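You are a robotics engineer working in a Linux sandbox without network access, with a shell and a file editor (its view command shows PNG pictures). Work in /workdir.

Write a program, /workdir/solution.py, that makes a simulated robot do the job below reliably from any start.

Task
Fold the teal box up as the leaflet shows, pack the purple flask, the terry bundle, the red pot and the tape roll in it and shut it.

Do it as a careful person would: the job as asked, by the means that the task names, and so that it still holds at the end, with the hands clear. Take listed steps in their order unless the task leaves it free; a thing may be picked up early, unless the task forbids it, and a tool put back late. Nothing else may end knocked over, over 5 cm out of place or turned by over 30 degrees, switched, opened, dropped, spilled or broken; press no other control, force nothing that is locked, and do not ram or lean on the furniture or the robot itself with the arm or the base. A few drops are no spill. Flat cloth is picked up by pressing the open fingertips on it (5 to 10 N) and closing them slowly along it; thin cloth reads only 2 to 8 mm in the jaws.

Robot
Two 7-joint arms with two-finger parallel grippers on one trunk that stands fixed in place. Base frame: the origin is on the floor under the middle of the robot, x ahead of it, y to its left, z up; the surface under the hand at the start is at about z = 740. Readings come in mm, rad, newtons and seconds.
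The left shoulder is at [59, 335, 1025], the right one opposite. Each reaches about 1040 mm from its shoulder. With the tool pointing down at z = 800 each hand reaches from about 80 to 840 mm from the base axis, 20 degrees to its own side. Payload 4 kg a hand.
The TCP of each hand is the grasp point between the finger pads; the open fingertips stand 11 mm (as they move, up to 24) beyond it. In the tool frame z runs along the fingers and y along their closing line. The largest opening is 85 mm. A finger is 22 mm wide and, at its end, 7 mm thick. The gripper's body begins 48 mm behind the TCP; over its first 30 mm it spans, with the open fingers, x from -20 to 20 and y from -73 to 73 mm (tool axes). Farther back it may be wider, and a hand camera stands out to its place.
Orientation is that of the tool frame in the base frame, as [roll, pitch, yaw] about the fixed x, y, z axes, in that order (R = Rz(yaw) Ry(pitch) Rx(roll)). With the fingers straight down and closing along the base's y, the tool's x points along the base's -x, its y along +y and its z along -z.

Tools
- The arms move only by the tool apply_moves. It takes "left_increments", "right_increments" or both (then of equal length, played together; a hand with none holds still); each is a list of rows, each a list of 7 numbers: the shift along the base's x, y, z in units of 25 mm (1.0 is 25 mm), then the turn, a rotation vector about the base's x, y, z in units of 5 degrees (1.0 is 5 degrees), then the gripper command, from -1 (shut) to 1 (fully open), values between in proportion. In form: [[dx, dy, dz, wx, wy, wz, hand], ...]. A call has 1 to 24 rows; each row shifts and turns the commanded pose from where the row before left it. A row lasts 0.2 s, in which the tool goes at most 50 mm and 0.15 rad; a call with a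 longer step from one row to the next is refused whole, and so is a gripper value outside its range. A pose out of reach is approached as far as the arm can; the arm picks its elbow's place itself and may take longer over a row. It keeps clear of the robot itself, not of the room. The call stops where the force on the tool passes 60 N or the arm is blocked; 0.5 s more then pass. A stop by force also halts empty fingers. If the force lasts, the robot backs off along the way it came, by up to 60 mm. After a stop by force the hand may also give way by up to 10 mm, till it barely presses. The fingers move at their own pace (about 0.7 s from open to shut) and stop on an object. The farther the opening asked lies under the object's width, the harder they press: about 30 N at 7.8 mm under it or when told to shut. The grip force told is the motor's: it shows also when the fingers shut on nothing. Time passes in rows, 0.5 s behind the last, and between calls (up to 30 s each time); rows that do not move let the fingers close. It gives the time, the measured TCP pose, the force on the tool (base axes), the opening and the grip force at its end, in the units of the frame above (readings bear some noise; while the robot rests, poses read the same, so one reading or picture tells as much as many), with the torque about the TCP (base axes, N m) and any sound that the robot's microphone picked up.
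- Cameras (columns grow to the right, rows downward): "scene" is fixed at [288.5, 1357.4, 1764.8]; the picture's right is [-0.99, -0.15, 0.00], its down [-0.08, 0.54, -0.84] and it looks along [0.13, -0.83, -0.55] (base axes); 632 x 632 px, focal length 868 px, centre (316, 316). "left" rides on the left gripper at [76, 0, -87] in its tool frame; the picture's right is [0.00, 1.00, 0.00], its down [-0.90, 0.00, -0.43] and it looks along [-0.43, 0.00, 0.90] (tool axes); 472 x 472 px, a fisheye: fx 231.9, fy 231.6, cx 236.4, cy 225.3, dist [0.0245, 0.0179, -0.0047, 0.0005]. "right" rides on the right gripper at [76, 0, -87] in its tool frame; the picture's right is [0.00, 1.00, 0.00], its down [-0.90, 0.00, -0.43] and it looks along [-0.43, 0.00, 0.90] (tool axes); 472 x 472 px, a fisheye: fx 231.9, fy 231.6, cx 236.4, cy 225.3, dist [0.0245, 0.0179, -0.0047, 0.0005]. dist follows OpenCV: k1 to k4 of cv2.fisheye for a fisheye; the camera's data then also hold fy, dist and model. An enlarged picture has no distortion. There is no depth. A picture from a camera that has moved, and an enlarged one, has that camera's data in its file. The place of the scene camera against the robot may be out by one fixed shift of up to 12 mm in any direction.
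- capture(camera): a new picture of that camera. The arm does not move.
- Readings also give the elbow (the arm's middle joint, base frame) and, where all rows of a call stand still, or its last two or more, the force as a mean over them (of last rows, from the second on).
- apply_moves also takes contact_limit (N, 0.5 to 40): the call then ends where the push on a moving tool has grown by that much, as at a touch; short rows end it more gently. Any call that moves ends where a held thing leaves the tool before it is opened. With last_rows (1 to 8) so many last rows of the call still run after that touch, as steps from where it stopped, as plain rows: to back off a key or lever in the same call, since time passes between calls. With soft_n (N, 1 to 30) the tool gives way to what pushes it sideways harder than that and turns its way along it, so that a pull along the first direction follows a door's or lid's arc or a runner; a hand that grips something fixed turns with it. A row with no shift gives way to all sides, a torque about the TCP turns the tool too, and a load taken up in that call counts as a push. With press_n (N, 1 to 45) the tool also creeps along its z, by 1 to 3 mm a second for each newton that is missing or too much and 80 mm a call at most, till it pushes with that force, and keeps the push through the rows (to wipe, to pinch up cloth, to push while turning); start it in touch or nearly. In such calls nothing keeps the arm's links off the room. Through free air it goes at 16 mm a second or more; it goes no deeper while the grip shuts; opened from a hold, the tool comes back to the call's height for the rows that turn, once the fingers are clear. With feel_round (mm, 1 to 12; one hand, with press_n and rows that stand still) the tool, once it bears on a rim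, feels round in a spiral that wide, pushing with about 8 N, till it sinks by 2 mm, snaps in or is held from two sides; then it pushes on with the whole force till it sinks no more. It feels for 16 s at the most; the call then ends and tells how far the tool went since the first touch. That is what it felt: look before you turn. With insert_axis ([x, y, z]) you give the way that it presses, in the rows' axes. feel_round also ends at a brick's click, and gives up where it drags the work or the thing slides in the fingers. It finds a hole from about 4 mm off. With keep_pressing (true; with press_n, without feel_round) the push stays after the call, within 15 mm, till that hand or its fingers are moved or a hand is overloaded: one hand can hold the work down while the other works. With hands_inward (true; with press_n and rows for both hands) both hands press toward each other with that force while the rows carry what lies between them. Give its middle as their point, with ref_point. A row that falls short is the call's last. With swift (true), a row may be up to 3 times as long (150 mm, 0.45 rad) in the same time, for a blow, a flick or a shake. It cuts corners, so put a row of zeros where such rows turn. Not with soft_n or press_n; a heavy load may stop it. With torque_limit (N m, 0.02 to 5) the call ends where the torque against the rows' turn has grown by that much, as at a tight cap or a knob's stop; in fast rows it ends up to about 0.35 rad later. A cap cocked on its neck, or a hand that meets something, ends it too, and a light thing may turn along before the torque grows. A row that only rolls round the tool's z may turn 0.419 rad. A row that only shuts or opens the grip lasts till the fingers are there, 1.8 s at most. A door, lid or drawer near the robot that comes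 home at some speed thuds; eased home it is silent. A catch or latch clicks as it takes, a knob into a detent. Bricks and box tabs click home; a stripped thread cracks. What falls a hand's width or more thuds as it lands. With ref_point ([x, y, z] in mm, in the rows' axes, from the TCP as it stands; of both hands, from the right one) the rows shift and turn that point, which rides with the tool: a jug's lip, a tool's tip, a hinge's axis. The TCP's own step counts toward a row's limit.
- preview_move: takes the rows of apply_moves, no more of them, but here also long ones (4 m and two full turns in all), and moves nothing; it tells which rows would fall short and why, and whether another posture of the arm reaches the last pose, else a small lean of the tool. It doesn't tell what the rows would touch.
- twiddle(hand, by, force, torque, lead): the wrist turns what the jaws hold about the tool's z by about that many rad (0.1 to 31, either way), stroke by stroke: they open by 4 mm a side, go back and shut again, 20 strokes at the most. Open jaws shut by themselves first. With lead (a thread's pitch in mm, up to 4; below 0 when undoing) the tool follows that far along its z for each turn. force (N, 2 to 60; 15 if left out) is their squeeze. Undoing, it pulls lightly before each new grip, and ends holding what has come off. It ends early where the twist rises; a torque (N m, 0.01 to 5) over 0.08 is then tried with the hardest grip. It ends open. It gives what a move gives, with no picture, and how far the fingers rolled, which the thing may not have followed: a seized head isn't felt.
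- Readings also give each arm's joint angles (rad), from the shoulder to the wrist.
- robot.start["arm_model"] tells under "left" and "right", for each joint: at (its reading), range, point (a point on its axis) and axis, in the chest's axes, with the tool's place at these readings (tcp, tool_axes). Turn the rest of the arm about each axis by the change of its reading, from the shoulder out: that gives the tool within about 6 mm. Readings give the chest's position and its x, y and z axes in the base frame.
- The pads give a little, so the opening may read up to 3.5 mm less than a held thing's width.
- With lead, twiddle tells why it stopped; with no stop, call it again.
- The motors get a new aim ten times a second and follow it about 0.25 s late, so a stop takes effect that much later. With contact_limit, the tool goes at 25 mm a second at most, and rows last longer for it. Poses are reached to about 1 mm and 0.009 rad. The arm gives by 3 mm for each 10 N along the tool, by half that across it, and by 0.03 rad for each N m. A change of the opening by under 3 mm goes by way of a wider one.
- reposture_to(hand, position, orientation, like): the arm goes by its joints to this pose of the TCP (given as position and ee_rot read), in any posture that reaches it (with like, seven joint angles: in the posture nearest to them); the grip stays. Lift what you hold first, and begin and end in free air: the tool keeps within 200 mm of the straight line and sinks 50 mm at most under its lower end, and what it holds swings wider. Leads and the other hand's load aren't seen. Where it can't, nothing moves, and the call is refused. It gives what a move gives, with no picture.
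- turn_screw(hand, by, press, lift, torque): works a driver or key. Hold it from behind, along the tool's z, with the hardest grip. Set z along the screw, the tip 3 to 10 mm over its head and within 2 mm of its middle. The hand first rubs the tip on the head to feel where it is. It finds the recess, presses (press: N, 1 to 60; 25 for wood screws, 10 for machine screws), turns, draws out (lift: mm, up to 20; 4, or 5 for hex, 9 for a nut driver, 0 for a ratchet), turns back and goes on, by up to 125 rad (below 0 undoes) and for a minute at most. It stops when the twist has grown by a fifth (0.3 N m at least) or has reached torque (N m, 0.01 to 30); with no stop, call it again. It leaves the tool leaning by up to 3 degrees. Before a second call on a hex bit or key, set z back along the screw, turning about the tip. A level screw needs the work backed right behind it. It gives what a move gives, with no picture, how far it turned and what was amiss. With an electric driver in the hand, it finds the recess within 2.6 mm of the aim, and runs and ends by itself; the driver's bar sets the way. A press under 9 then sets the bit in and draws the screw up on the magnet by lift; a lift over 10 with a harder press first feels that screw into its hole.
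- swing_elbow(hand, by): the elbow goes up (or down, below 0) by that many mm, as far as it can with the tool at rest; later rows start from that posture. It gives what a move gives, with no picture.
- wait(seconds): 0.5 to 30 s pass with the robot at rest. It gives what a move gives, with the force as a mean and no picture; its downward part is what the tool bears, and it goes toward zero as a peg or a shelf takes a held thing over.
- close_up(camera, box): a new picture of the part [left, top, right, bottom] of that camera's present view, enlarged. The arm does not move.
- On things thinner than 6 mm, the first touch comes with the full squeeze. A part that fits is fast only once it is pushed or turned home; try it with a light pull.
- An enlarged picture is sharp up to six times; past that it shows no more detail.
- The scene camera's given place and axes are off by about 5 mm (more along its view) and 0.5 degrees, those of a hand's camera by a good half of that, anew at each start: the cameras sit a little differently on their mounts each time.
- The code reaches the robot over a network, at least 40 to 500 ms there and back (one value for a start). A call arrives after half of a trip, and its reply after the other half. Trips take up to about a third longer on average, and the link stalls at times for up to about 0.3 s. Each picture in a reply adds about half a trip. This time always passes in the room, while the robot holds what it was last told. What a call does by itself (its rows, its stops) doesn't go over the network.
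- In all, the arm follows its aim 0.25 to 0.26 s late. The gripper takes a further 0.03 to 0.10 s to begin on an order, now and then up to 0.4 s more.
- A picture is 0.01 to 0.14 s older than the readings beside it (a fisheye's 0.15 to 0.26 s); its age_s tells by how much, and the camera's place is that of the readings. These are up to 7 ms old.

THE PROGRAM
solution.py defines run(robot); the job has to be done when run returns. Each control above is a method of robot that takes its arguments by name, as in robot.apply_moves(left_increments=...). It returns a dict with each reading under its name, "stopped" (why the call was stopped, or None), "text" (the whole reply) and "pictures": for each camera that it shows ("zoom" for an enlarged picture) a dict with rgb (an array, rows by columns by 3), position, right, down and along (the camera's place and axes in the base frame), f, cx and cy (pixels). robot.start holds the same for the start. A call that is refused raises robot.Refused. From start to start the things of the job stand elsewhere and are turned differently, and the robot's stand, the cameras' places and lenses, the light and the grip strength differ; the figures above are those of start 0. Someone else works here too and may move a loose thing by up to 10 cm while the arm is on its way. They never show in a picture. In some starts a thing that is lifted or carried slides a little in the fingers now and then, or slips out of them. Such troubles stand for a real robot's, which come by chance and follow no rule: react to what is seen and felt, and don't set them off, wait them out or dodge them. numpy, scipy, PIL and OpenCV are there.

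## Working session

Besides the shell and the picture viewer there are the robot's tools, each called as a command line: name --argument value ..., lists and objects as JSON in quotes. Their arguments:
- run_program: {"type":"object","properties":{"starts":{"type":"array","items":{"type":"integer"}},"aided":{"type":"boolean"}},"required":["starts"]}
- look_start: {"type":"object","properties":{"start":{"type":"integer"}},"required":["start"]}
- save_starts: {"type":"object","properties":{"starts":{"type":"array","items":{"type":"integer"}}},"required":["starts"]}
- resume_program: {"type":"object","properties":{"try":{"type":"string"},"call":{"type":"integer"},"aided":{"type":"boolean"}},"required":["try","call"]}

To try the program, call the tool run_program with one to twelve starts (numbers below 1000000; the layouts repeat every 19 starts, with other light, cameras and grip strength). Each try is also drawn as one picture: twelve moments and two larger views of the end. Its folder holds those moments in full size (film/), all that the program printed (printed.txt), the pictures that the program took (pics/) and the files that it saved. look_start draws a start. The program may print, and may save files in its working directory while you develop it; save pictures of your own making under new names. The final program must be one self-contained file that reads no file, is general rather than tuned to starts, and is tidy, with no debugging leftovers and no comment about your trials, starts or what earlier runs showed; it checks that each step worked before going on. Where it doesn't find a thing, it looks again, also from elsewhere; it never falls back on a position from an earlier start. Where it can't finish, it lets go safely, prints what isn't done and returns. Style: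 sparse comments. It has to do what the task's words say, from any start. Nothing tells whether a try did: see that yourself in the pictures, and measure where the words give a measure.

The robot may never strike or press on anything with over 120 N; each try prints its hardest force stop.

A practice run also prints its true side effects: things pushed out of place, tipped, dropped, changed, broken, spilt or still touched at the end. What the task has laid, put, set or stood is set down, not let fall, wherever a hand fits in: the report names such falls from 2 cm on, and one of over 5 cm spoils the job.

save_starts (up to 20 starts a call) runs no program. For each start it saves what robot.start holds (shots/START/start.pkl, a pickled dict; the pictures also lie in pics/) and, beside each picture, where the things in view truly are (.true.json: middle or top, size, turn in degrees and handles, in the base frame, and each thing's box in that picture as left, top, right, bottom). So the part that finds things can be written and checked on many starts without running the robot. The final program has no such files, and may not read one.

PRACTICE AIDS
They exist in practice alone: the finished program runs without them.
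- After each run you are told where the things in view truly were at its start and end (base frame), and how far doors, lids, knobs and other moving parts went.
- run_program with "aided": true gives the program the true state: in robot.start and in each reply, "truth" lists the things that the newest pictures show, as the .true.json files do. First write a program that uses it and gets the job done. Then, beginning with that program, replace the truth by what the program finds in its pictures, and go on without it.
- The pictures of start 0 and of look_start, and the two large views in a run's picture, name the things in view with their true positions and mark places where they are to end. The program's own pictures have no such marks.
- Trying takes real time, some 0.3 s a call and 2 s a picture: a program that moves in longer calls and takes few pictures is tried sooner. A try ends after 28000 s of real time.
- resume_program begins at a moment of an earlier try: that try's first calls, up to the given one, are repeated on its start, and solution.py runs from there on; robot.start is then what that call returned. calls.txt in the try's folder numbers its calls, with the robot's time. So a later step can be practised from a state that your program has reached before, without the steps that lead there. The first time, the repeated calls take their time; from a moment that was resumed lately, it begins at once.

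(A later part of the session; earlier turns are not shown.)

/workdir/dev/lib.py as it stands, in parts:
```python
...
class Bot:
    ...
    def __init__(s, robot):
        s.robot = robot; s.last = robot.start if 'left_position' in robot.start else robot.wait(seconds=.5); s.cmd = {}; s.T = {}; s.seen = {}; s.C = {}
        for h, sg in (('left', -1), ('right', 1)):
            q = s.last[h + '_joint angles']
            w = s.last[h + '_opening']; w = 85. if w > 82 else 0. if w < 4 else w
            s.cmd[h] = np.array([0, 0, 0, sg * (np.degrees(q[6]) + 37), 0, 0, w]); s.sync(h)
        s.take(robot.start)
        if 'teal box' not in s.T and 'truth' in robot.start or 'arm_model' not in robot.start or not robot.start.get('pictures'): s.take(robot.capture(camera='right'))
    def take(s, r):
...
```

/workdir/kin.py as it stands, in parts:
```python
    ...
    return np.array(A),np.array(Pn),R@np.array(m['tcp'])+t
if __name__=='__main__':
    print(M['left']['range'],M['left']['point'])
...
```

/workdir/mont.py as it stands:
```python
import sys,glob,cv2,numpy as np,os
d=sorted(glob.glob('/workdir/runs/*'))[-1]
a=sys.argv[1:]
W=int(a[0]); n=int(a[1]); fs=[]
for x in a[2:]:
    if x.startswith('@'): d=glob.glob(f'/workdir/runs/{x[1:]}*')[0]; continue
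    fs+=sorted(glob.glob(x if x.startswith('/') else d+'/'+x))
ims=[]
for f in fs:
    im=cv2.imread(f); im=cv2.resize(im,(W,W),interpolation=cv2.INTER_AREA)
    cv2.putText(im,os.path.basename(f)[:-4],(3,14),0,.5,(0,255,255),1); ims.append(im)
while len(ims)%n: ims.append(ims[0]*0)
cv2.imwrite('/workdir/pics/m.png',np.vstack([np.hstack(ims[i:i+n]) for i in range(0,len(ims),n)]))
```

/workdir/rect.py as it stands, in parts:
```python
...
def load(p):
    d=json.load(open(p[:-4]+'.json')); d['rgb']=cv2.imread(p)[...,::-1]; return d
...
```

View /workdir/pics/tops.png

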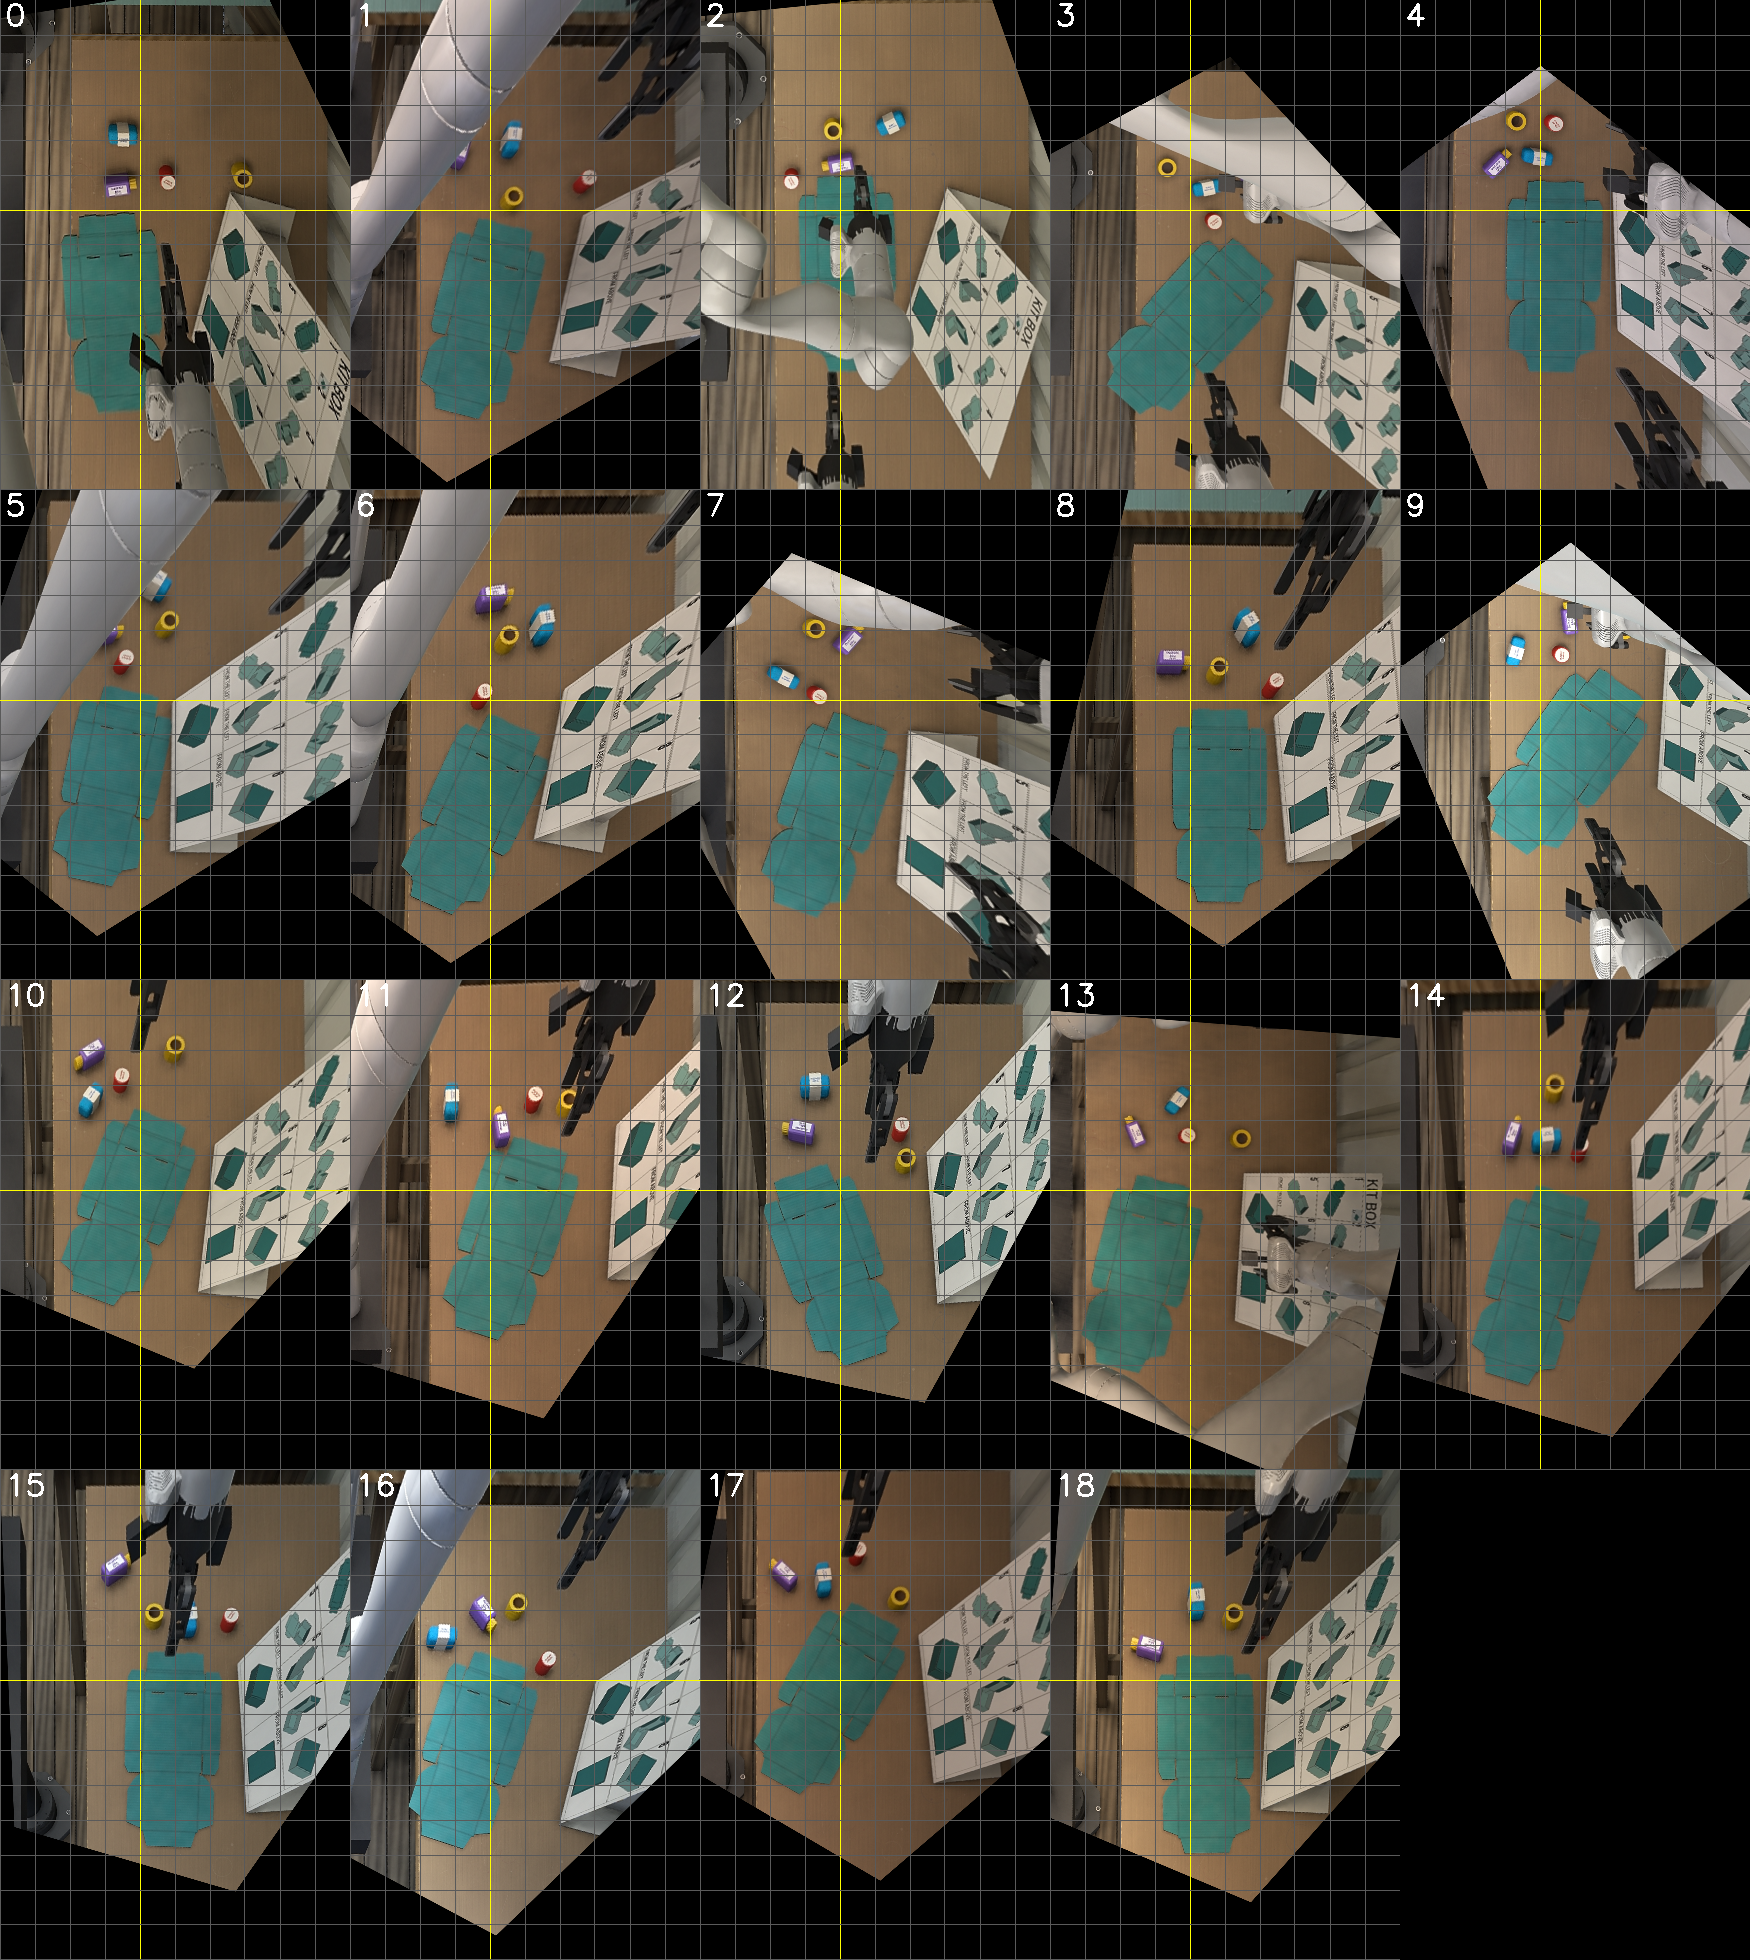

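View /workdir/pics/leaf.png

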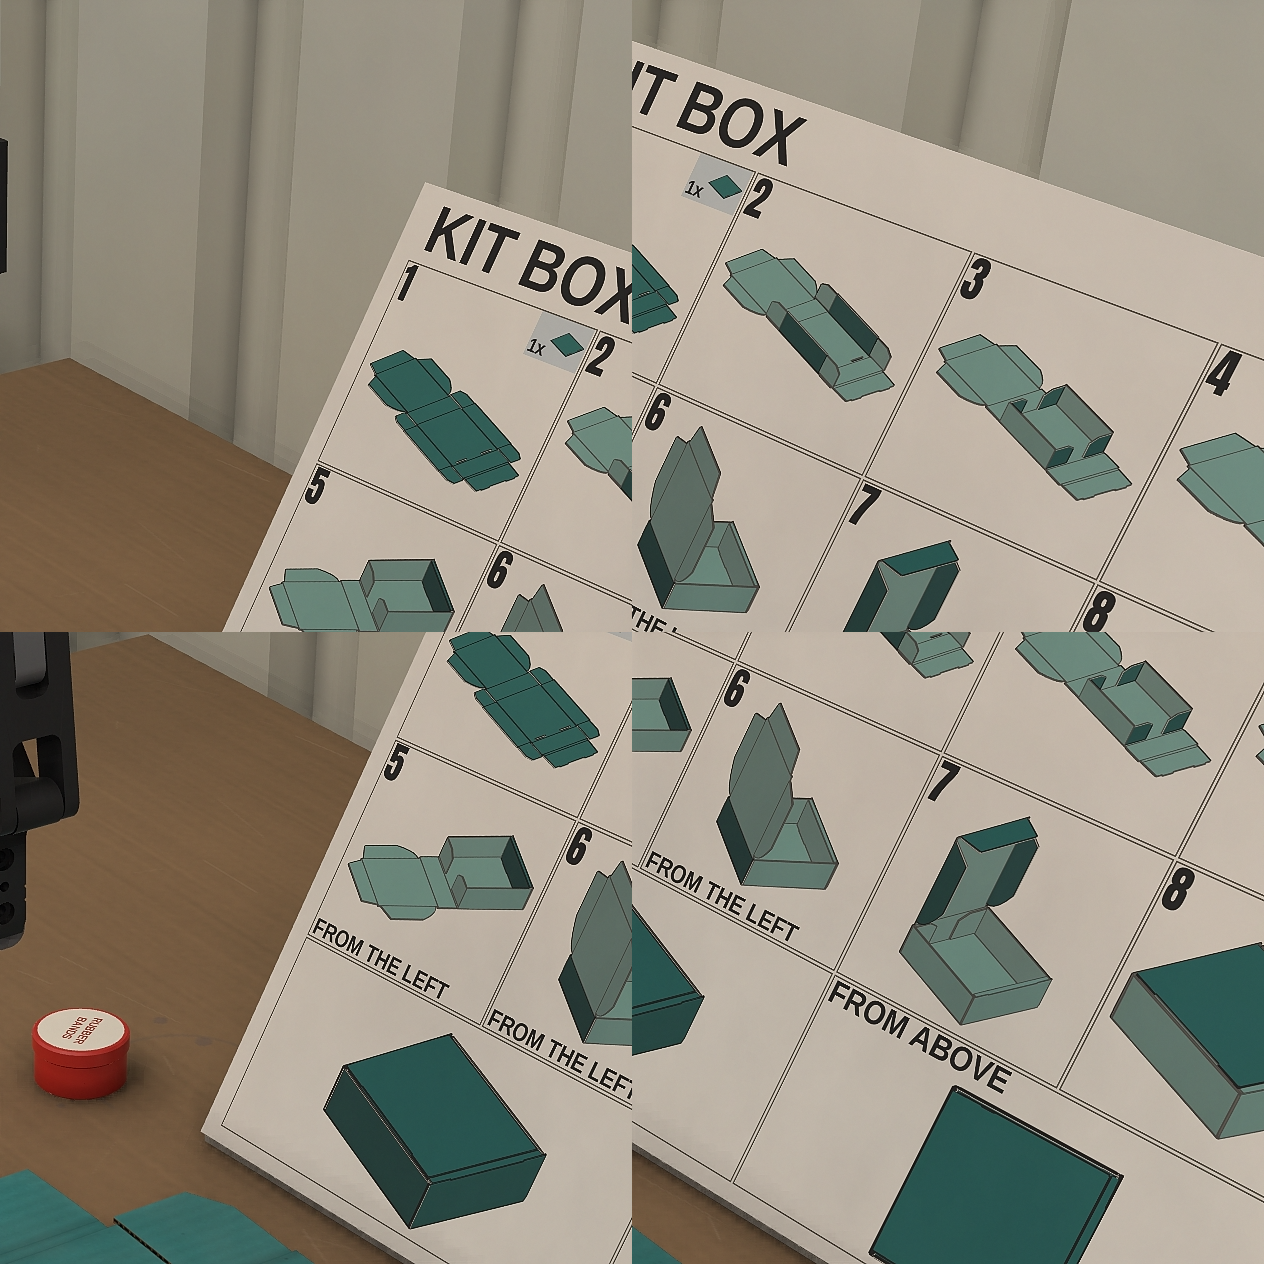

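View /workdir/start0/pics/000_scene.png

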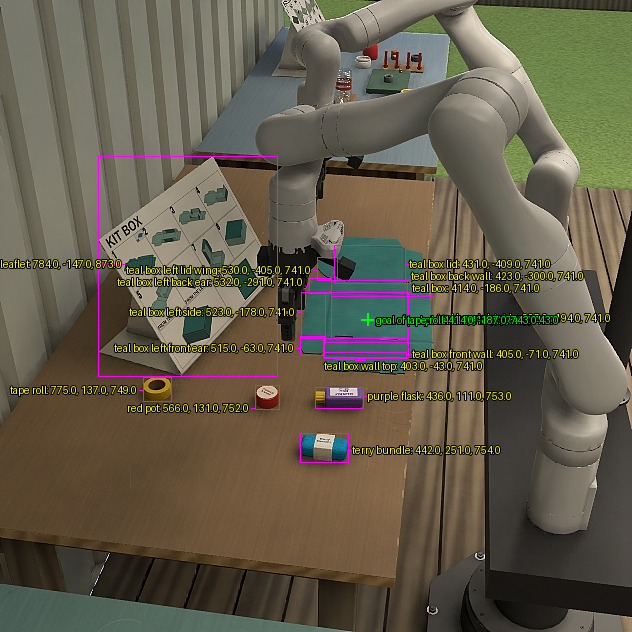

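```bash
cd /workdir; cat geo.py | head -60; python3 - <<'E'
import json,glob,numpy as np
for s in range(19):
    T={}
    for f in glob.glob(f'shots/{s}/pics/*.true.json'):
        for t in json.load(open(f))['things']: T[t['name']]=t
    b=T['teal box']; l=T.get('leaflet')
    print(s,b['centre'][:2],round(b['yaw']%360-180),'leaf',l and (l['centre'],l['size'],l['yaw']),[ (n[:3],[int(x) for x in T[n]['centre'][:2]]) for n in ('purple flask','terry bundle','red pot','tape roll') if n in T], [n for n in T if not n.startswith('teal') and n not in ('leaflet','purple flask','terry bundle','red pot','tape roll')])
E
```

```text
import json,numpy as np,collections
acc=collections.defaultdict(list)
for s in range(19):
    T={}
    for c in ['scene','left','right']:
        for t in json.load(open(f'shots/{s}/pics/000_{c}.true.json'))['things']: T[t['name']]=t
    b=T['teal box']; c=np.array(b['centre'][:2]); th=np.radians(b['yaw']-180)
    # refine with sides
    R=np.array([[np.cos(th),-np.sin(th)],[np.sin(th),np.cos(th)]])
    for n,t in T.items():
        if 'moves' in t:
            acc[n].append(np.r_[(np.array(t['centre'][:2])-c)@R,(np.array(t['pivot'][:2])-c)@R, (np.array(t.get('handles',[t['centre']])[0][:2])-c)@R])
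    if 'leaflet' in T:
        l=T['leaflet']; print(s,'leaflet',((np.array(l['centre'][:2])-c)@R).round(),l['yaw'],b['yaw'])
for n,a in sorted(acc.items()): print(n,len(a),np.mean(a,0).round(1))
0 [414.0, -186.0] 4 leaf ([784.0, -147.0, 873.0], [420.0, 193.0, 265.0], -105.0) [('pur', [436, 111]), ('ter', [442, 251]), ('red', [566, 131]), ('tap', [775, 137])] []
1 [490.0, -245.0] -14 leaf None [('pur', [408, 144]), ('ter', [545, 170]), ('red', [750, 55]), ('tap', [549, 10])] []
2 [505.0, -83.0] 1 leaf None [('pur', [478, 158]), ('ter', [628, 272]), ('red', [348, 116]), ('tap', [466, 253])] []
3 [550.0, -269.0] -42 leaf None [('pur', [682, 113]), ('ter', [544, 75]), ('red', [562, -18]), ('tap', [432, 130])] []
4 [535.0, -121.0] 0 leaf None [('pur', [366, 135]), ('ter', [474, 153]), ('red', [519, 247]), ('tap', [415, 252])] []
5 [433.0, -179.0] -12 leaf ([682.0, -230.0, 873.0], [420.0, 193.0, 265.0], -91.0) [('pur', [395, 160]), ('ter', [531, 292]), ('red', [445, 83]), ('tap', [569, 190])] []
6 [456.0, -262.0] -24 leaf ([724.0, -211.0, 873.0], [420.0, 193.0, 265.0], -101.0) [('pur', [466, 246]), ('ter', [593, 171]), ('red', [435, -18]), ('tap', [503, 140])] []
7 [472.0, -229.0] -20 leaf ([746.0, -288.0, 873.0], [420.0, 193.0, 265.0], -95.0) [('pur', [502, 189]), ('ter', [319, 86]), ('red', [411, 35]), ('tap', [407, 216])] []
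8 [589.0, -224.0] -1 leaf None [('pur', [453, 89]), ('ter', [660, 188]), ('red', [733, 27]), ('tap', [578, 72])] []
9 [606.0, -106.0] -36 leaf None [('pur', [569, 243]), ('ter', [420, 151]), ('red', [545, 142]), ('tap', [720, 208])] []
10 [485.0, 11.0] -21 leaf None [('pur', [352, 357]), ('ter', [356, 232]), ('red', [442, 289]), ('tap', [593, 379])] []
11 [541.0, -89.0] -19 leaf None [('pur', [488, 136]), ('ter', [354, 205]), ('red', [579, 208]), ('tap', [672, 198])] []
12 [461.0, -161.0] 19 leaf None [('pur', [389, 127]), ('ter', [435, 247]), ('red', [671, 134]), ('tap', [685, 50])] []
13 [376.0, -163.0] -14 leaf ([733.0, -165.0, 873.0], [420.0, 193.0, 265.0], -94.0) [('pur', [336, 170]), ('ter', [458, 256]), ('red', [485, 157]), ('tap', [638, 148])] []
14 [516.0, -210.0] -18 leaf None [('pur', [435, 125]), ('ter', [527, 107]), ('red', [620, 85]), ('tap', [553, 259])] []
15 [595.0, -126.0] -2 leaf None [('pur', [437, 296]), ('ter', [636, 150]), ('red', [750, 150]), ('tap', [539, 164])] []
16 [475.0, -134.0] -18 leaf None [('pur', [482, 163]), ('ter', [360, 98]), ('red', [655, 31]), ('tap', [574, 193])] []
17 [490.0, 13.0] -30 leaf None [('pur', [321, 290]), ('ter', [434, 271]), ('red', [531, 347]), ('tap', [646, 222])] []
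18 [533.0, -150.0] 1 leaf None [('pur', [364, 53]), ('ter', [497, 179]), ('red', [682, 116]), ('tap', [600, 145])] []
```

```bash
cd /workdir; python3 mont.py 472 4 /workdir/shots/[0-5]/pics/000_left.png /workdir/shots/[0-5]/pics/000_right.png; cat shots/2/pics/000_left.json; cat shots/5/pics/000_left.json
```

```text
{"position": [430.5, 273.5, 1073.5], "right": [0.0001, 1.0, -0.0009], "down": [0.902, 0.0003, 0.4317], "along": [0.4317, -0.0008, -0.902], "f": 231.9, "cx": 236.4, "cy": 225.3, "fy": 231.6, "dist": [0.0245, 0.0179, -0.0047, 0.0005], "model": "fisheye", "age_s": 0.225}{"position": [347.7, 178.3, 1147.9], "right": [-0.0009, 1.0, 0.0003], "down": [0.9024, 0.0007, 0.4307], "along": [0.4307, 0.0007, -0.9024], "f": 231.9, "cx": 236.4, "cy": 225.3, "fy": 231.6, "dist": [0.0245, 0.0179, -0.0047, 0.0005], "model": "fisheye", "age_s": 0.231}
```

View /workdir/pics/m.png

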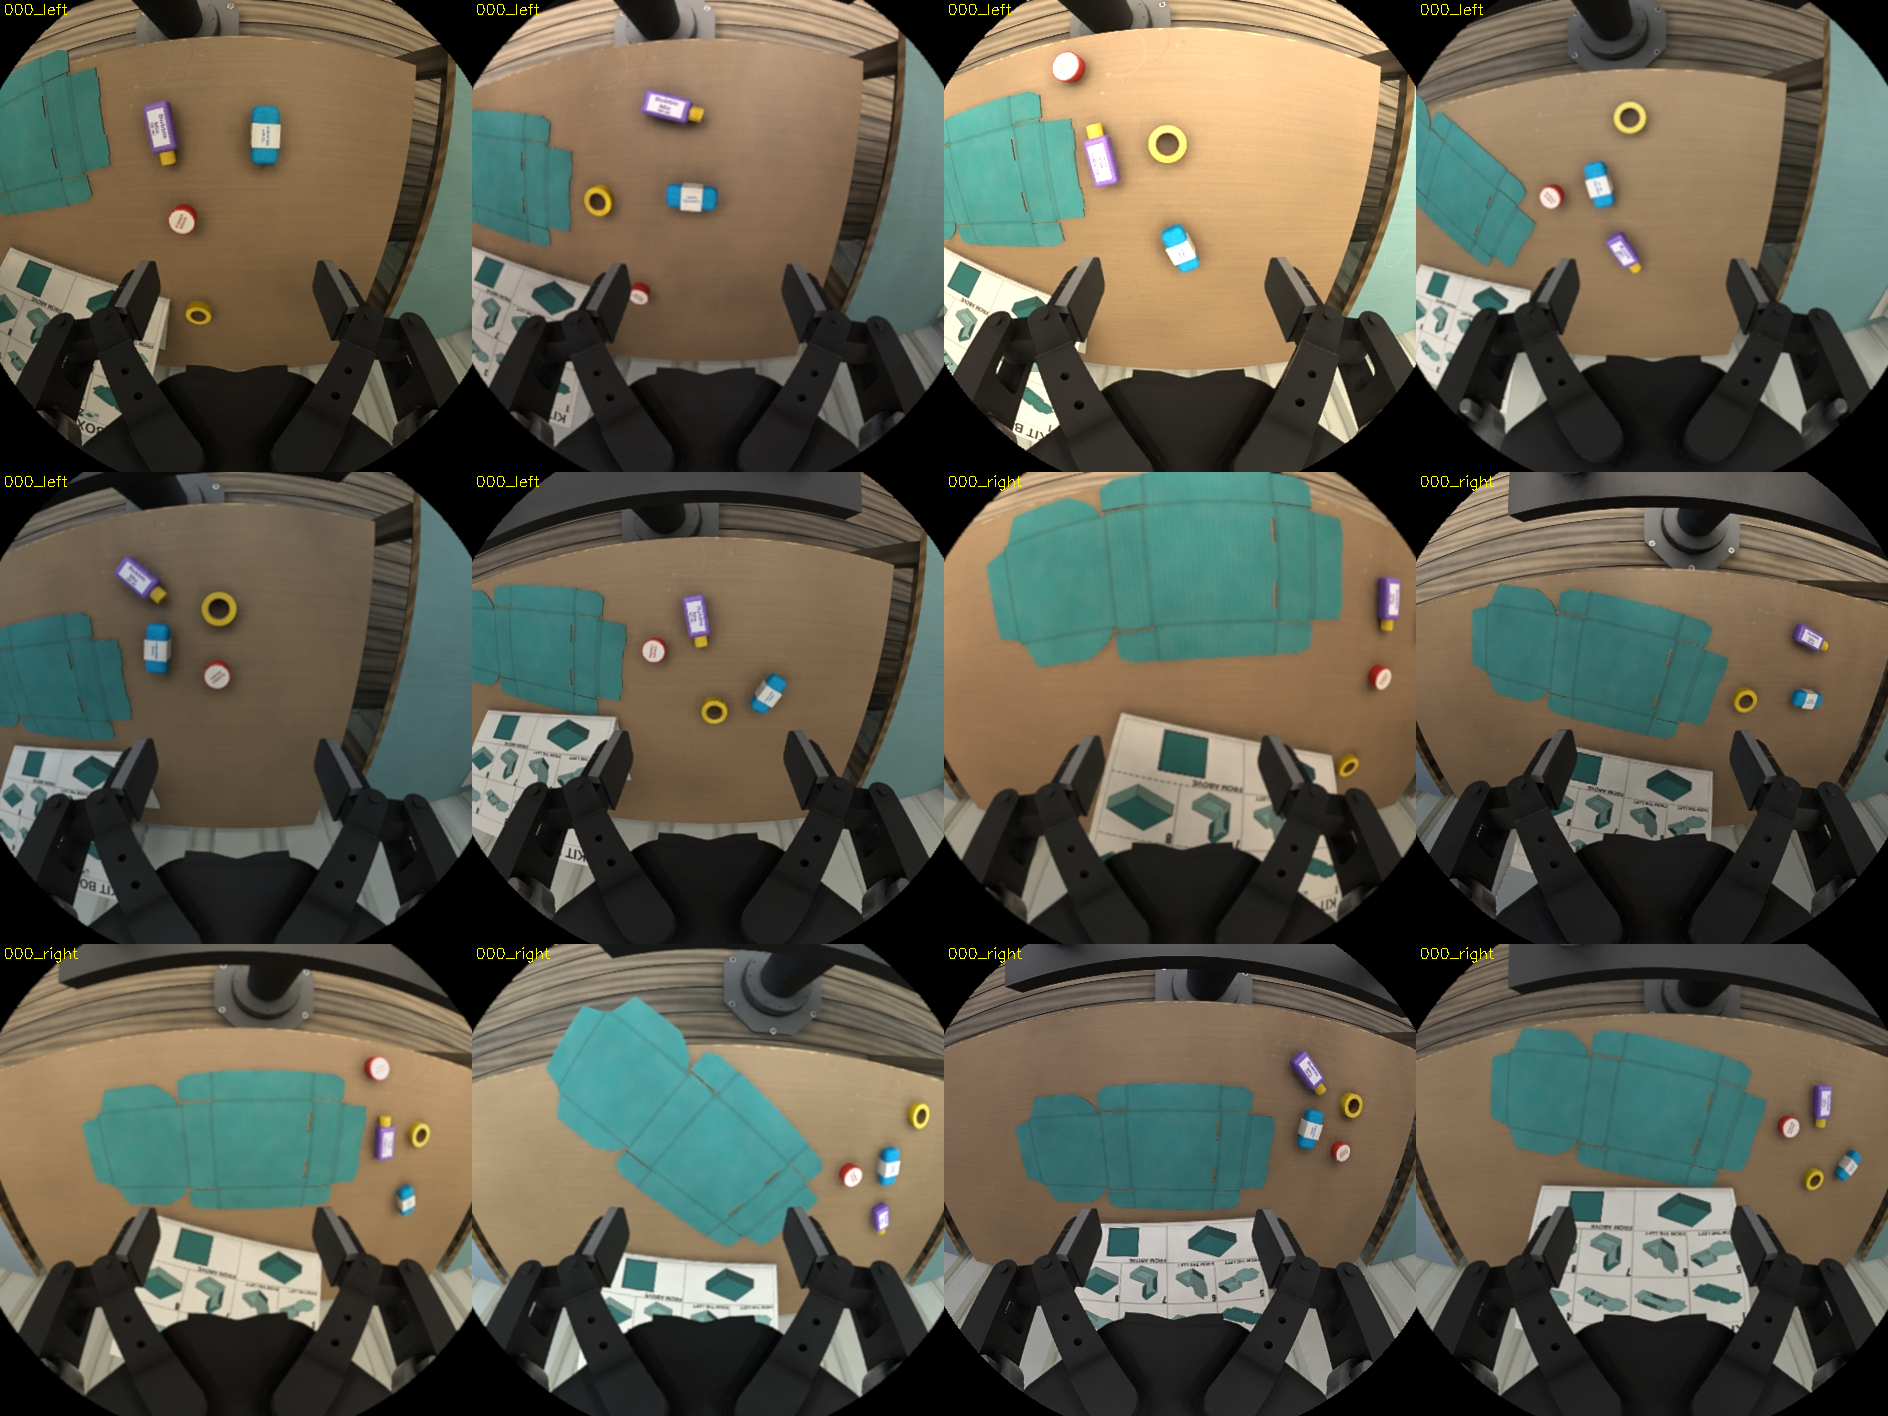

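```bash
mkdir -p /workdir/src; cd /workdir; cat > src/a_geo.py <<'E'
"""Fold the teal mailer box, pack four things in it and shut it.

Lengths are in mm and angles in degrees. The box frame has u across the blank
(away from the robot), v toward the front wall and z up from the table.
"""
import cv2
import numpy as np
from scipy.optimize import least_squares
from scipy.spatial.transform import Rotation

TABLE = 740.
Z = np.array([0., 0., 1.])
HANDS = ('left', 'right')


class Trouble(Exception):
    """A step did not go as it should."""


def ray(angle):
    return np.array([np.cos(np.radians(angle)), np.sin(np.radians(angle))])


def spin(axis, angle):
    return cv2.Rodrigues(np.asarray(axis, float) * np.radians(angle))[0]


def to_base(place, points):
    """Points of a frame lying on the table at (x, y, yaw), in the base frame."""
    return np.asarray(points, float) @ spin(Z, place[2]).T + [place[0], place[1], TABLE]


def from_base(place, points):
    return (np.asarray(points, float) - [place[0], place[1], TABLE]) @ spin(Z, place[2])


def along(corners, step):
    """Points round a closed outline, at most `step` apart."""
    corners = np.array(corners, float)
    return np.vstack([np.linspace(a, b, int(np.linalg.norm(b - a) // step) + 1, endpoint=False)
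                      for a, b in zip(corners, np.roll(corners, -1, 0))])


def blank_panels():
    """name: (parent, point on the hinge, direction away from it, outline), as the blank lies flat."""
    def both(half):
        return half + [(-u, v) for u, v in half[::-1]]

    panels = {
        'base': (None, (0, 0), (0, 1), both([(84, -89), (84, 89)])),
        'front': ('base', (0, 89), (0, 1), both([(84, 89), (84, 140.3)])),
        'top': ('front', (0, 140.3), (0, 1), both([(80.5, 140.3), (80.5, 147)])),
        'inner': ('top', (0, 147), (0, 1), both([(78, 147), (78, 195), (62, 195), (60, 198), (32, 198), (30, 195)])),
        'back': ('base', (0, -89), (0, -1), both([(84, -140), (84, -89)])),
        'lid': ('back', (0, -140), (0, -1), both([(79.5, -308), (79.5, -140)])),
        'flap': ('lid', (0, -308), (0, -1), both([(62, -351), (73, -308)])),
    }
    wing = [(79.5, -146.5), (86.5, -147.5), (96.5, -154.5), (109.5, -171.5), (122, -192), (122, -285), (79.5, -301)]
    ear = [(86.5, 86), (133.5, 86), (133.5, 126), (123, 145), (86.5, 145)]
    for su in (-1, 1):
        side = [(84, -86), (135, -86), (135, 86), (84, 86)]
        panels['side', su] = ('base', (84 * su, 0), (su, 0), np.multiply(side, (su, 1)))
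        panels['wing', su] = ('lid', (79.5 * su, 0), (su, 0), np.multiply(wing, (su, 1)))
        for sv in (-1, 1):
            panels['ear', su, sv] = (('side', su), (0, 86 * sv), (0, sv), np.multiply(ear, (su, sv)))
    return {name: (parent, np.r_[hinge, 1.5], np.r_[out, 0.], np.insert(along(outline, 7), 2, 1.5, axis=1))
            for name, (parent, hinge, out, outline) in panels.items()}


PANELS = blank_panels()


def panel_frames(place, folds):
    frames = {None: (spin(Z, place[2]), np.array([place[0], place[1], TABLE]))}
    for name, (parent, hinge, out, _) in PANELS.items():
        turn, shift = frames[parent]
        fold = spin((out[1], -out[0], 0), folds.get(name, 0.))
        frames[name] = (turn @ fold, shift + turn @ (hinge - fold @ hinge))
    return frames


E
cat > src/b_see.py <<'E'
# ---------------------------------------------------------------- seeing

class View:
    """A hand camera's picture; `error` is the shift and turn that correct the camera's mount."""

    def __init__(self, hand, picture, error):
        self.hand, self.picture, self.error = hand, picture, error
        self.rgb = cv2.GaussianBlur(picture['rgb'].astype(np.float32), (0, 0), .7)
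        self.axes = np.array([picture[k] for k in ('right', 'down', 'along')], float)
        r, g, b = np.moveaxis(self.rgb + 6, 2, 0)
        self.light = (r + g + b) / 3
        self.cool = np.log((g + b) / (2 * r))
        self.green = np.log(g / b)
        warm = (self.cool < -.08) & (self.light > 50) & (self.green > 0)
        self.wood = np.median(self.cool[warm]) if warm.sum() > 500 else -.35
        self.teal = (self.cool > self.wood + .75) & (self.green > -.25)
        self.table = (abs(self.cool - self.wood) < .14) & (self.light > 30)
        # Zero on wood and on dark things alike, so that half its height marks the card's edge.
        self.card = g + b - 2 * np.exp(self.wood) * r
        self.votes = cv2.resize(self.teal.astype(np.float32) - self.table, None, fx=.5, fy=.5,
                                interpolation=cv2.INTER_AREA)

    @property
    def eye(self):
        return self.picture['position'] + self.error[:3] @ self.axes

    def project(self, points):
        c = self.picture
        d = (points - self.eye) @ self.axes.T @ spin(self.error[3:], 1)
        r = np.hypot(d[..., 0], d[..., 1]) + 1e-9
        t = np.minimum(np.arctan2(r, d[..., 2]), 1.6)
        t = t * np.polyval([*c['dist'][::-1], 1], t * t)
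        return d[..., :2] * (t / r)[..., None] * (c['f'], c['fy']) + (c['cx'] - .5, c['cy'] - .5)

    @staticmethod
    def sample(image, pixels):
        pixels = pixels.astype(np.float32)
        return cv2.remap(image.astype(np.float32), pixels[..., 0], pixels[..., 1], cv2.INTER_LINEAR)

    def paint(self, outlines, scale=1.):
        mask = np.zeros(np.int32(np.multiply(self.light.shape, scale)), np.uint8)
        for outline in outlines:
            cv2.fillPoly(mask, [np.int32(((outline + .5) * scale - .5) * 16)], 1, shift=4)
        return mask

    def faces(self, frames):
        """The outline of the face that each panel turns to the camera, flat and in the picture."""
        flat, placed = {}, []
        for name, (_, hinge, _, outline) in PANELS.items():
            turn, shift = frames[name]
            flat[name] = outline + 1.5 * Z * np.sign((self.eye - turn @ hinge - shift) @ turn[:, 2])
            placed.append(flat[name] @ turn.T + shift)
        ends = np.cumsum([len(p) for p in placed])[:-1]
        return flat, np.split(self.project(np.vstack(placed)), ends)

    def agreement(self, frames):
        """Teal less wood inside the box's silhouette."""
        return float((self.paint(self.faces(frames)[1], .5) * self.votes).sum())

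    def edges(self, frames, reach):
        """Where the silhouette is found along its normals: (panel, points, pixels, normals)."""
        flat, outlines = self.faces(frames)
        mask = self.paint(outlines)
        steps = np.arange(-reach - 3, reach + 7.1, .5)
        found = []
        for (name, points), line in zip(flat.items(), outlines):
            ahead = np.roll(line, -1, 0)
            middle, run = (line + ahead) / 2, ahead - line
            normal = run[:, ::-1] * (1, -1) / (np.linalg.norm(run, axis=1)[:, None] + 1e-9)
            normal *= np.sign(cv2.contourArea(line.astype(np.float32), True))
            clear = self.sample(mask, middle[:, None] + normal[:, None] * np.array([[2.5], [6.]])).max(1) < .1
            across = middle[:, None] + normal[:, None] * steps[:, None]
            teal, table, card = (self.sample(image, across) for image in (self.teal, self.table, self.card))
            hits = []
            for i in np.flatnonzero(clear):
                ends = [k for k in np.flatnonzero((teal[i, :-1] > .5) & (teal[i, 1:] <= .5))
                        if 6 <= k < len(steps) - 14 and teal[i, k - 6:k].min() > .5
                        and table[i, k + 4:k + 14].mean() > .5]
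                if ends:
                    k = min(ends, key=lambda k: abs(steps[k]))
                    level = card[i, k - 6:k + 7] / card[i, k - 6:k - 3].mean()
                    offset = steps[k - 6] - .25 + .5 * np.clip(2 * level - .5, 0, 1).sum()
                    hits.append((i, offset))
            if hits:
                i, offset = np.array(hits).T
                i = i.astype(int)
                found.append((name, (points + np.roll(points, -1, 0))[i] / 2,
                              middle[i] + normal[i] * offset[:, None], normal[i]))
        return found


def climb(score, start, step, rounds=4):
    """Pattern search for the highest score, halving the steps each round."""
    best, top = np.array(start, float), score(start)
    moves = np.vstack([np.diag(step), -np.diag(step)])
    for _ in range(rounds):
        for _ in range(12):
            scores = [score(best + m) for m in moves]
            if max(scores) <= top:
                break
            best, top = best + moves[np.argmax(scores)], max(scores)
        moves = moves / 2
    return best, top


def search_box(views, folds, round_about, span):
    def score(place):
        frames = panel_frames(place, folds)
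        return sum(view.agreement(frames) for view in views)

    grid = np.stack(np.meshgrid(*(np.linspace(-s, s, 5) for s in span)), -1).reshape(-1, 3) + round_about
    seeds = sorted(grid, key=score)[-3:]
    return max((climb(score, seed, (24, 24, 8)) for seed in seeds), key=lambda found: found[1])[0]


def fit_box(views, place, folds, loose=(), errors=()):
    """Fit the box's place, its `loose` folds and the camera `errors` (in place) to the silhouettes.

    Returns the place, the folds, the place's standard deviations and the number of edge points that agree.
    """
    def unpack(x):
        for error, value in zip(errors, x[3 + len(loose):].reshape(-1, 6)):
            error[:] = value
        return panel_frames(x[:3], {**folds, **dict(zip(loose, x[3:]))})

    def misses(x, edges):
        frames = unpack(x)
        out = [np.zeros(0)]
        for view, found in zip(views, edges):
            if found:
                points = np.vstack([p @ frames[name][0].T + frames[name][1] for name, p, _, _ in found])
                pixels, normals = (np.vstack([f[k] for f in found]) for k in (2, 3))
                out.append(((view.project(points) - pixels) * normals).sum(1))
        return np.concatenate(out)

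    prior = np.r_[place, [folds.get(name, 0.) for name in loose], np.zeros(6 * len(errors))]
    slack = np.r_[10, 10, 5, [8] * len(loose), [2, 2, 2, .25, .25, .25] * len(errors)]
    x = np.r_[prior[:3 + len(loose)], np.ravel(errors)]
    for reach in (12, 7, 4, 3):
        edges = [view.edges(unpack(x), reach) for view in views]
        fit = least_squares(lambda x: np.r_[misses(x, edges), (x - prior) / slack], x,
                            loss='cauchy', f_scale=reach / 4, max_nfev=12)
        x = fit.x
    spread = np.sqrt(np.diag(np.linalg.pinv(fit.jac.T @ fit.jac))[:3])
    return x[:3], {**folds, **dict(zip(loose, x[3:]))}, spread, int((abs(misses(x, edges)) < 1.2).sum())


E
cat > t_flat.py <<'E'
import pickle,json,glob,time,sys
exec(open('src/a_geo.py').read()+open('src/b_see.py').read())
def truth(s):
    T={}
    for f in glob.glob(f'shots/{s}/pics/*.true.json'):
        for t in json.load(open(f))['things']: T[t['name']]=t
    return T
def overlay(v,frames,k=2,edges=None):
    im=cv2.resize(v.picture['rgb'][...,::-1].copy(),None,fx=k,fy=k,interpolation=cv2.INTER_CUBIC)
    for o in v.faces(frames)[1]: cv2.polylines(im,[np.int32(((o+.5)*k-.5)*16)],True,(0,255,255),1,cv2.LINE_AA,4)
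    for f in v.edges(frames,3):
        for p in f[2]: cv2.circle(im,tuple(np.int32(((p+.5)*k-.5)*16)),24,(0,0,255),-1,cv2.LINE_AA,4)
    return im
if __name__=='__main__':
  out={}
  for s in range(19):
    S=pickle.load(open(f'shots/{s}/start.pkl','rb')); T=truth(s); b=T['teal box']
    E={h:np.zeros(6) for h in HANDS}; V=[View(h,S['pictures'][h],E[h]) for h in HANDS]
    t0=time.time(); p=search_box(V,{},(500,-140,-10),(130,160,40)); t1=time.time()
    q,f,sp,n=fit_box(V,p,{},errors=list(E.values())); tr=np.r_[b['centre'][:2],b['yaw']%360-180]
    print(s,(p-tr).round(1),(q-tr).round(1),sp.round(2),n,E['left'].round(1),E['right'].round(1),[round(float(v.wood),2) for v in V],round(t1-t0,1),round(time.time()-t1,1))
    out[s]=(q,E)
    if s==0: cv2.imwrite('pics/o.png',overlay(V[1],panel_frames(q,{}),3))
  pickle.dump(out,open('flat.pkl','wb'))
E
python3 t_flat.py
```

```text
0 [0. 2. 0.] [0.1 1.1 0.5] [2.09 1.83 0.21] 285 [ 0.5  0.5 -1.1  0.  -0.  -0.1] [-0.5 -0.5  2.8 -0.   0.   0. ] [-0.38, -0.4] 0.3 0.2
1 [ 1. -1. -1.] [ 0.8 -1.6 -0.7] [2.09 2.87 0.22] 352 [ 0.7 -0.1 -1.4  0.1 -0.   0.1] [-3.5  0.1  0.7  0.   0.1  0. ] [-0.32, -0.32] 0.3 0.2
2 [-2. -1.  1.] [-3.3  3.   0.5] [3.42 1.77 0.31] 354 [ 0.1  0.4  2.   0.1  0.1 -0.4] [-0.2 -6.4 -0.9 -0.3  0.5  0.1] [-0.35, -0.32] 0.3 0.2
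3 [0. 1. 0.] [-0.7 -0.6  0. ] [3.46 1.82 0.24] 323 [ 0.4  0.3 -9.2  0.1 -0.  -0.1] [-0.3 -3.6  1.9 -0.2  0.   0.1] [-0.28, -0.24] 0.3 0.2
4 [ 0. -1.  0.] [-0.2  0.3 -0.6] [3.3  1.96 0.22] 388 [ 0.1  0.7  2.2 -0.1  0.2  0. ] [-0.2 -2.4 -0.6 -0.1  0.2 -0. ] [-0.24, -0.29] 0.3 0.2
5 [-1.  1.  0.] [-0.9  1.3 -0.3] [3.71 3.13 0.24] 381 [ 1.1  0.7 -4.8 -0.  -0.  -0.1] [-1.1 -2.2  2.1 -0.3  0.1  0.1] [-0.3, -0.29] 0.3 0.2
6 [2. 0. 0.] [ 0.2  1.4 -0.1] [3.81 3.36 0.22] 306 [ 0.8  1.2  0.7 -0.   0.2 -0. ] [-2.3 -2.  -0.5  0.   0.1  0. ] [-0.31, -0.31] 0.3 0.2
7 [-4. -3.  0.] [-1.6  1.7 -0.1] [2.4  2.1  0.24] 340 [ 0.5  0.1  6.6 -0.   0.1 -0. ] [-0.7 -0.8  3.6 -0.1  0.3  0.1] [-0.32, -0.33] 0.3 0.2
8 [0. 1. 1.] [2.  1.5 0.6] [3.   1.79 0.25] 350 [ 0.   3.4  0.3 -0.   0.1 -0.1] [-0.  -0.7 -4.9 -0.3  0.   0. ] [-0.3, -0.29] 0.3 0.2
9 [0. 1. 0.] [ 2.4  1.1 -0.3] [2.16 2.43 0.26] 340 [ 0.9 -0.2 -0.8 -0.4 -0.   0.2] [-0.9  0.3  6.6 -0.2 -0.  -0.1] [-0.31, -0.35] 0.3 0.2
10 [0. 0. 0.] [0.2 1.  0.3] [3.16 2.8  0.23] 368 [ 4.3  1.  -0.4 -0.2 -0.1  0. ] [-0.6 -2.2  0.4 -0.3  0.  -0.1] [-0.28, -0.3] 0.3 0.2
11 [ 0. -1.  0.] [-2.3  1.9  0.3] [2.48 1.67 0.23] 340 [-0.2  0.1  0.7 -0.   0.  -0. ] [ 0.1 -4.7  0.4 -0.3  0.5  0. ] [-0.34, -0.35] 0.3 0.2
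12 [0. 0. 0.] [-0.1  1.   0.4] [2.01 2.12 0.2 ] 362 [-0.8 -0.2  0.2  0.2 -0.1  0.1] [ 0.7 -0.2  3.3  0.1  0.1 -0. ] [-0.32, -0.33] 0.3 0.2
13 [ 0. -4. -1.] [-0.4 -5.8 -0.1] [2.75 2.83 0.4 ] 257 [ 0.4 -0.3 -0.3  0.4  0.1  0. ] [-6.5  0.7 -8.6  0.   0.1  0.2] [-0.34, -0.4] 0.3 0.2
14 [ 4. -1.  1.] [ 1.5 -1.6  0.6] [2.3  1.64 0.3 ] 380 [-0.1  0.2 -4.9  0.3 -0.1 -0.1] [ 0.1  0.3 -4.6  0.1  0.1  0.1] [-0.29, -0.29] 0.3 0.2
15 [3. 1. 0.] [ 2.9 -1.2 -0.1] [2.12 2.65 0.22] 320 [ 0.5  0.6 -0.  -0.1  0.1  0. ] [-5.9 -0.8  0.3 -0.   0.2 -0. ] [-0.35, -0.31] 0.3 0.2
16 [2. 0. 0.] [1.6 2.7 0.1] [2.45 2.64 0.22] 372 [ 8.2  0.9 -6.1 -0.1 -0.   0. ] [-0.4 -0.1 -1.5 -0.1  0.1 -0.1] [-0.21, -0.26] 0.2 0.2
17 [1. 4. 0.] [4.5 1.9 0.6] [3.26 2.83 0.25] 376 [ 3.6  3.6 -4.4 -0.1 -0.1 -0. ] [-0.5 -0.1 -1.4 -0.7 -0.1 -0.1] [-0.34, -0.36] 0.3 0.2
18 [ 2. -2.  0.] [ 1.4 -0.7  0.4] [1.93 3.7  0.23] 395 [ 1.   0.1 -0.5 -0.   0.2  0. ] [-1.4 -0.2  1.6  0.1  0.2  0.1] [-0.37, -0.38] 0.3 0.2
```

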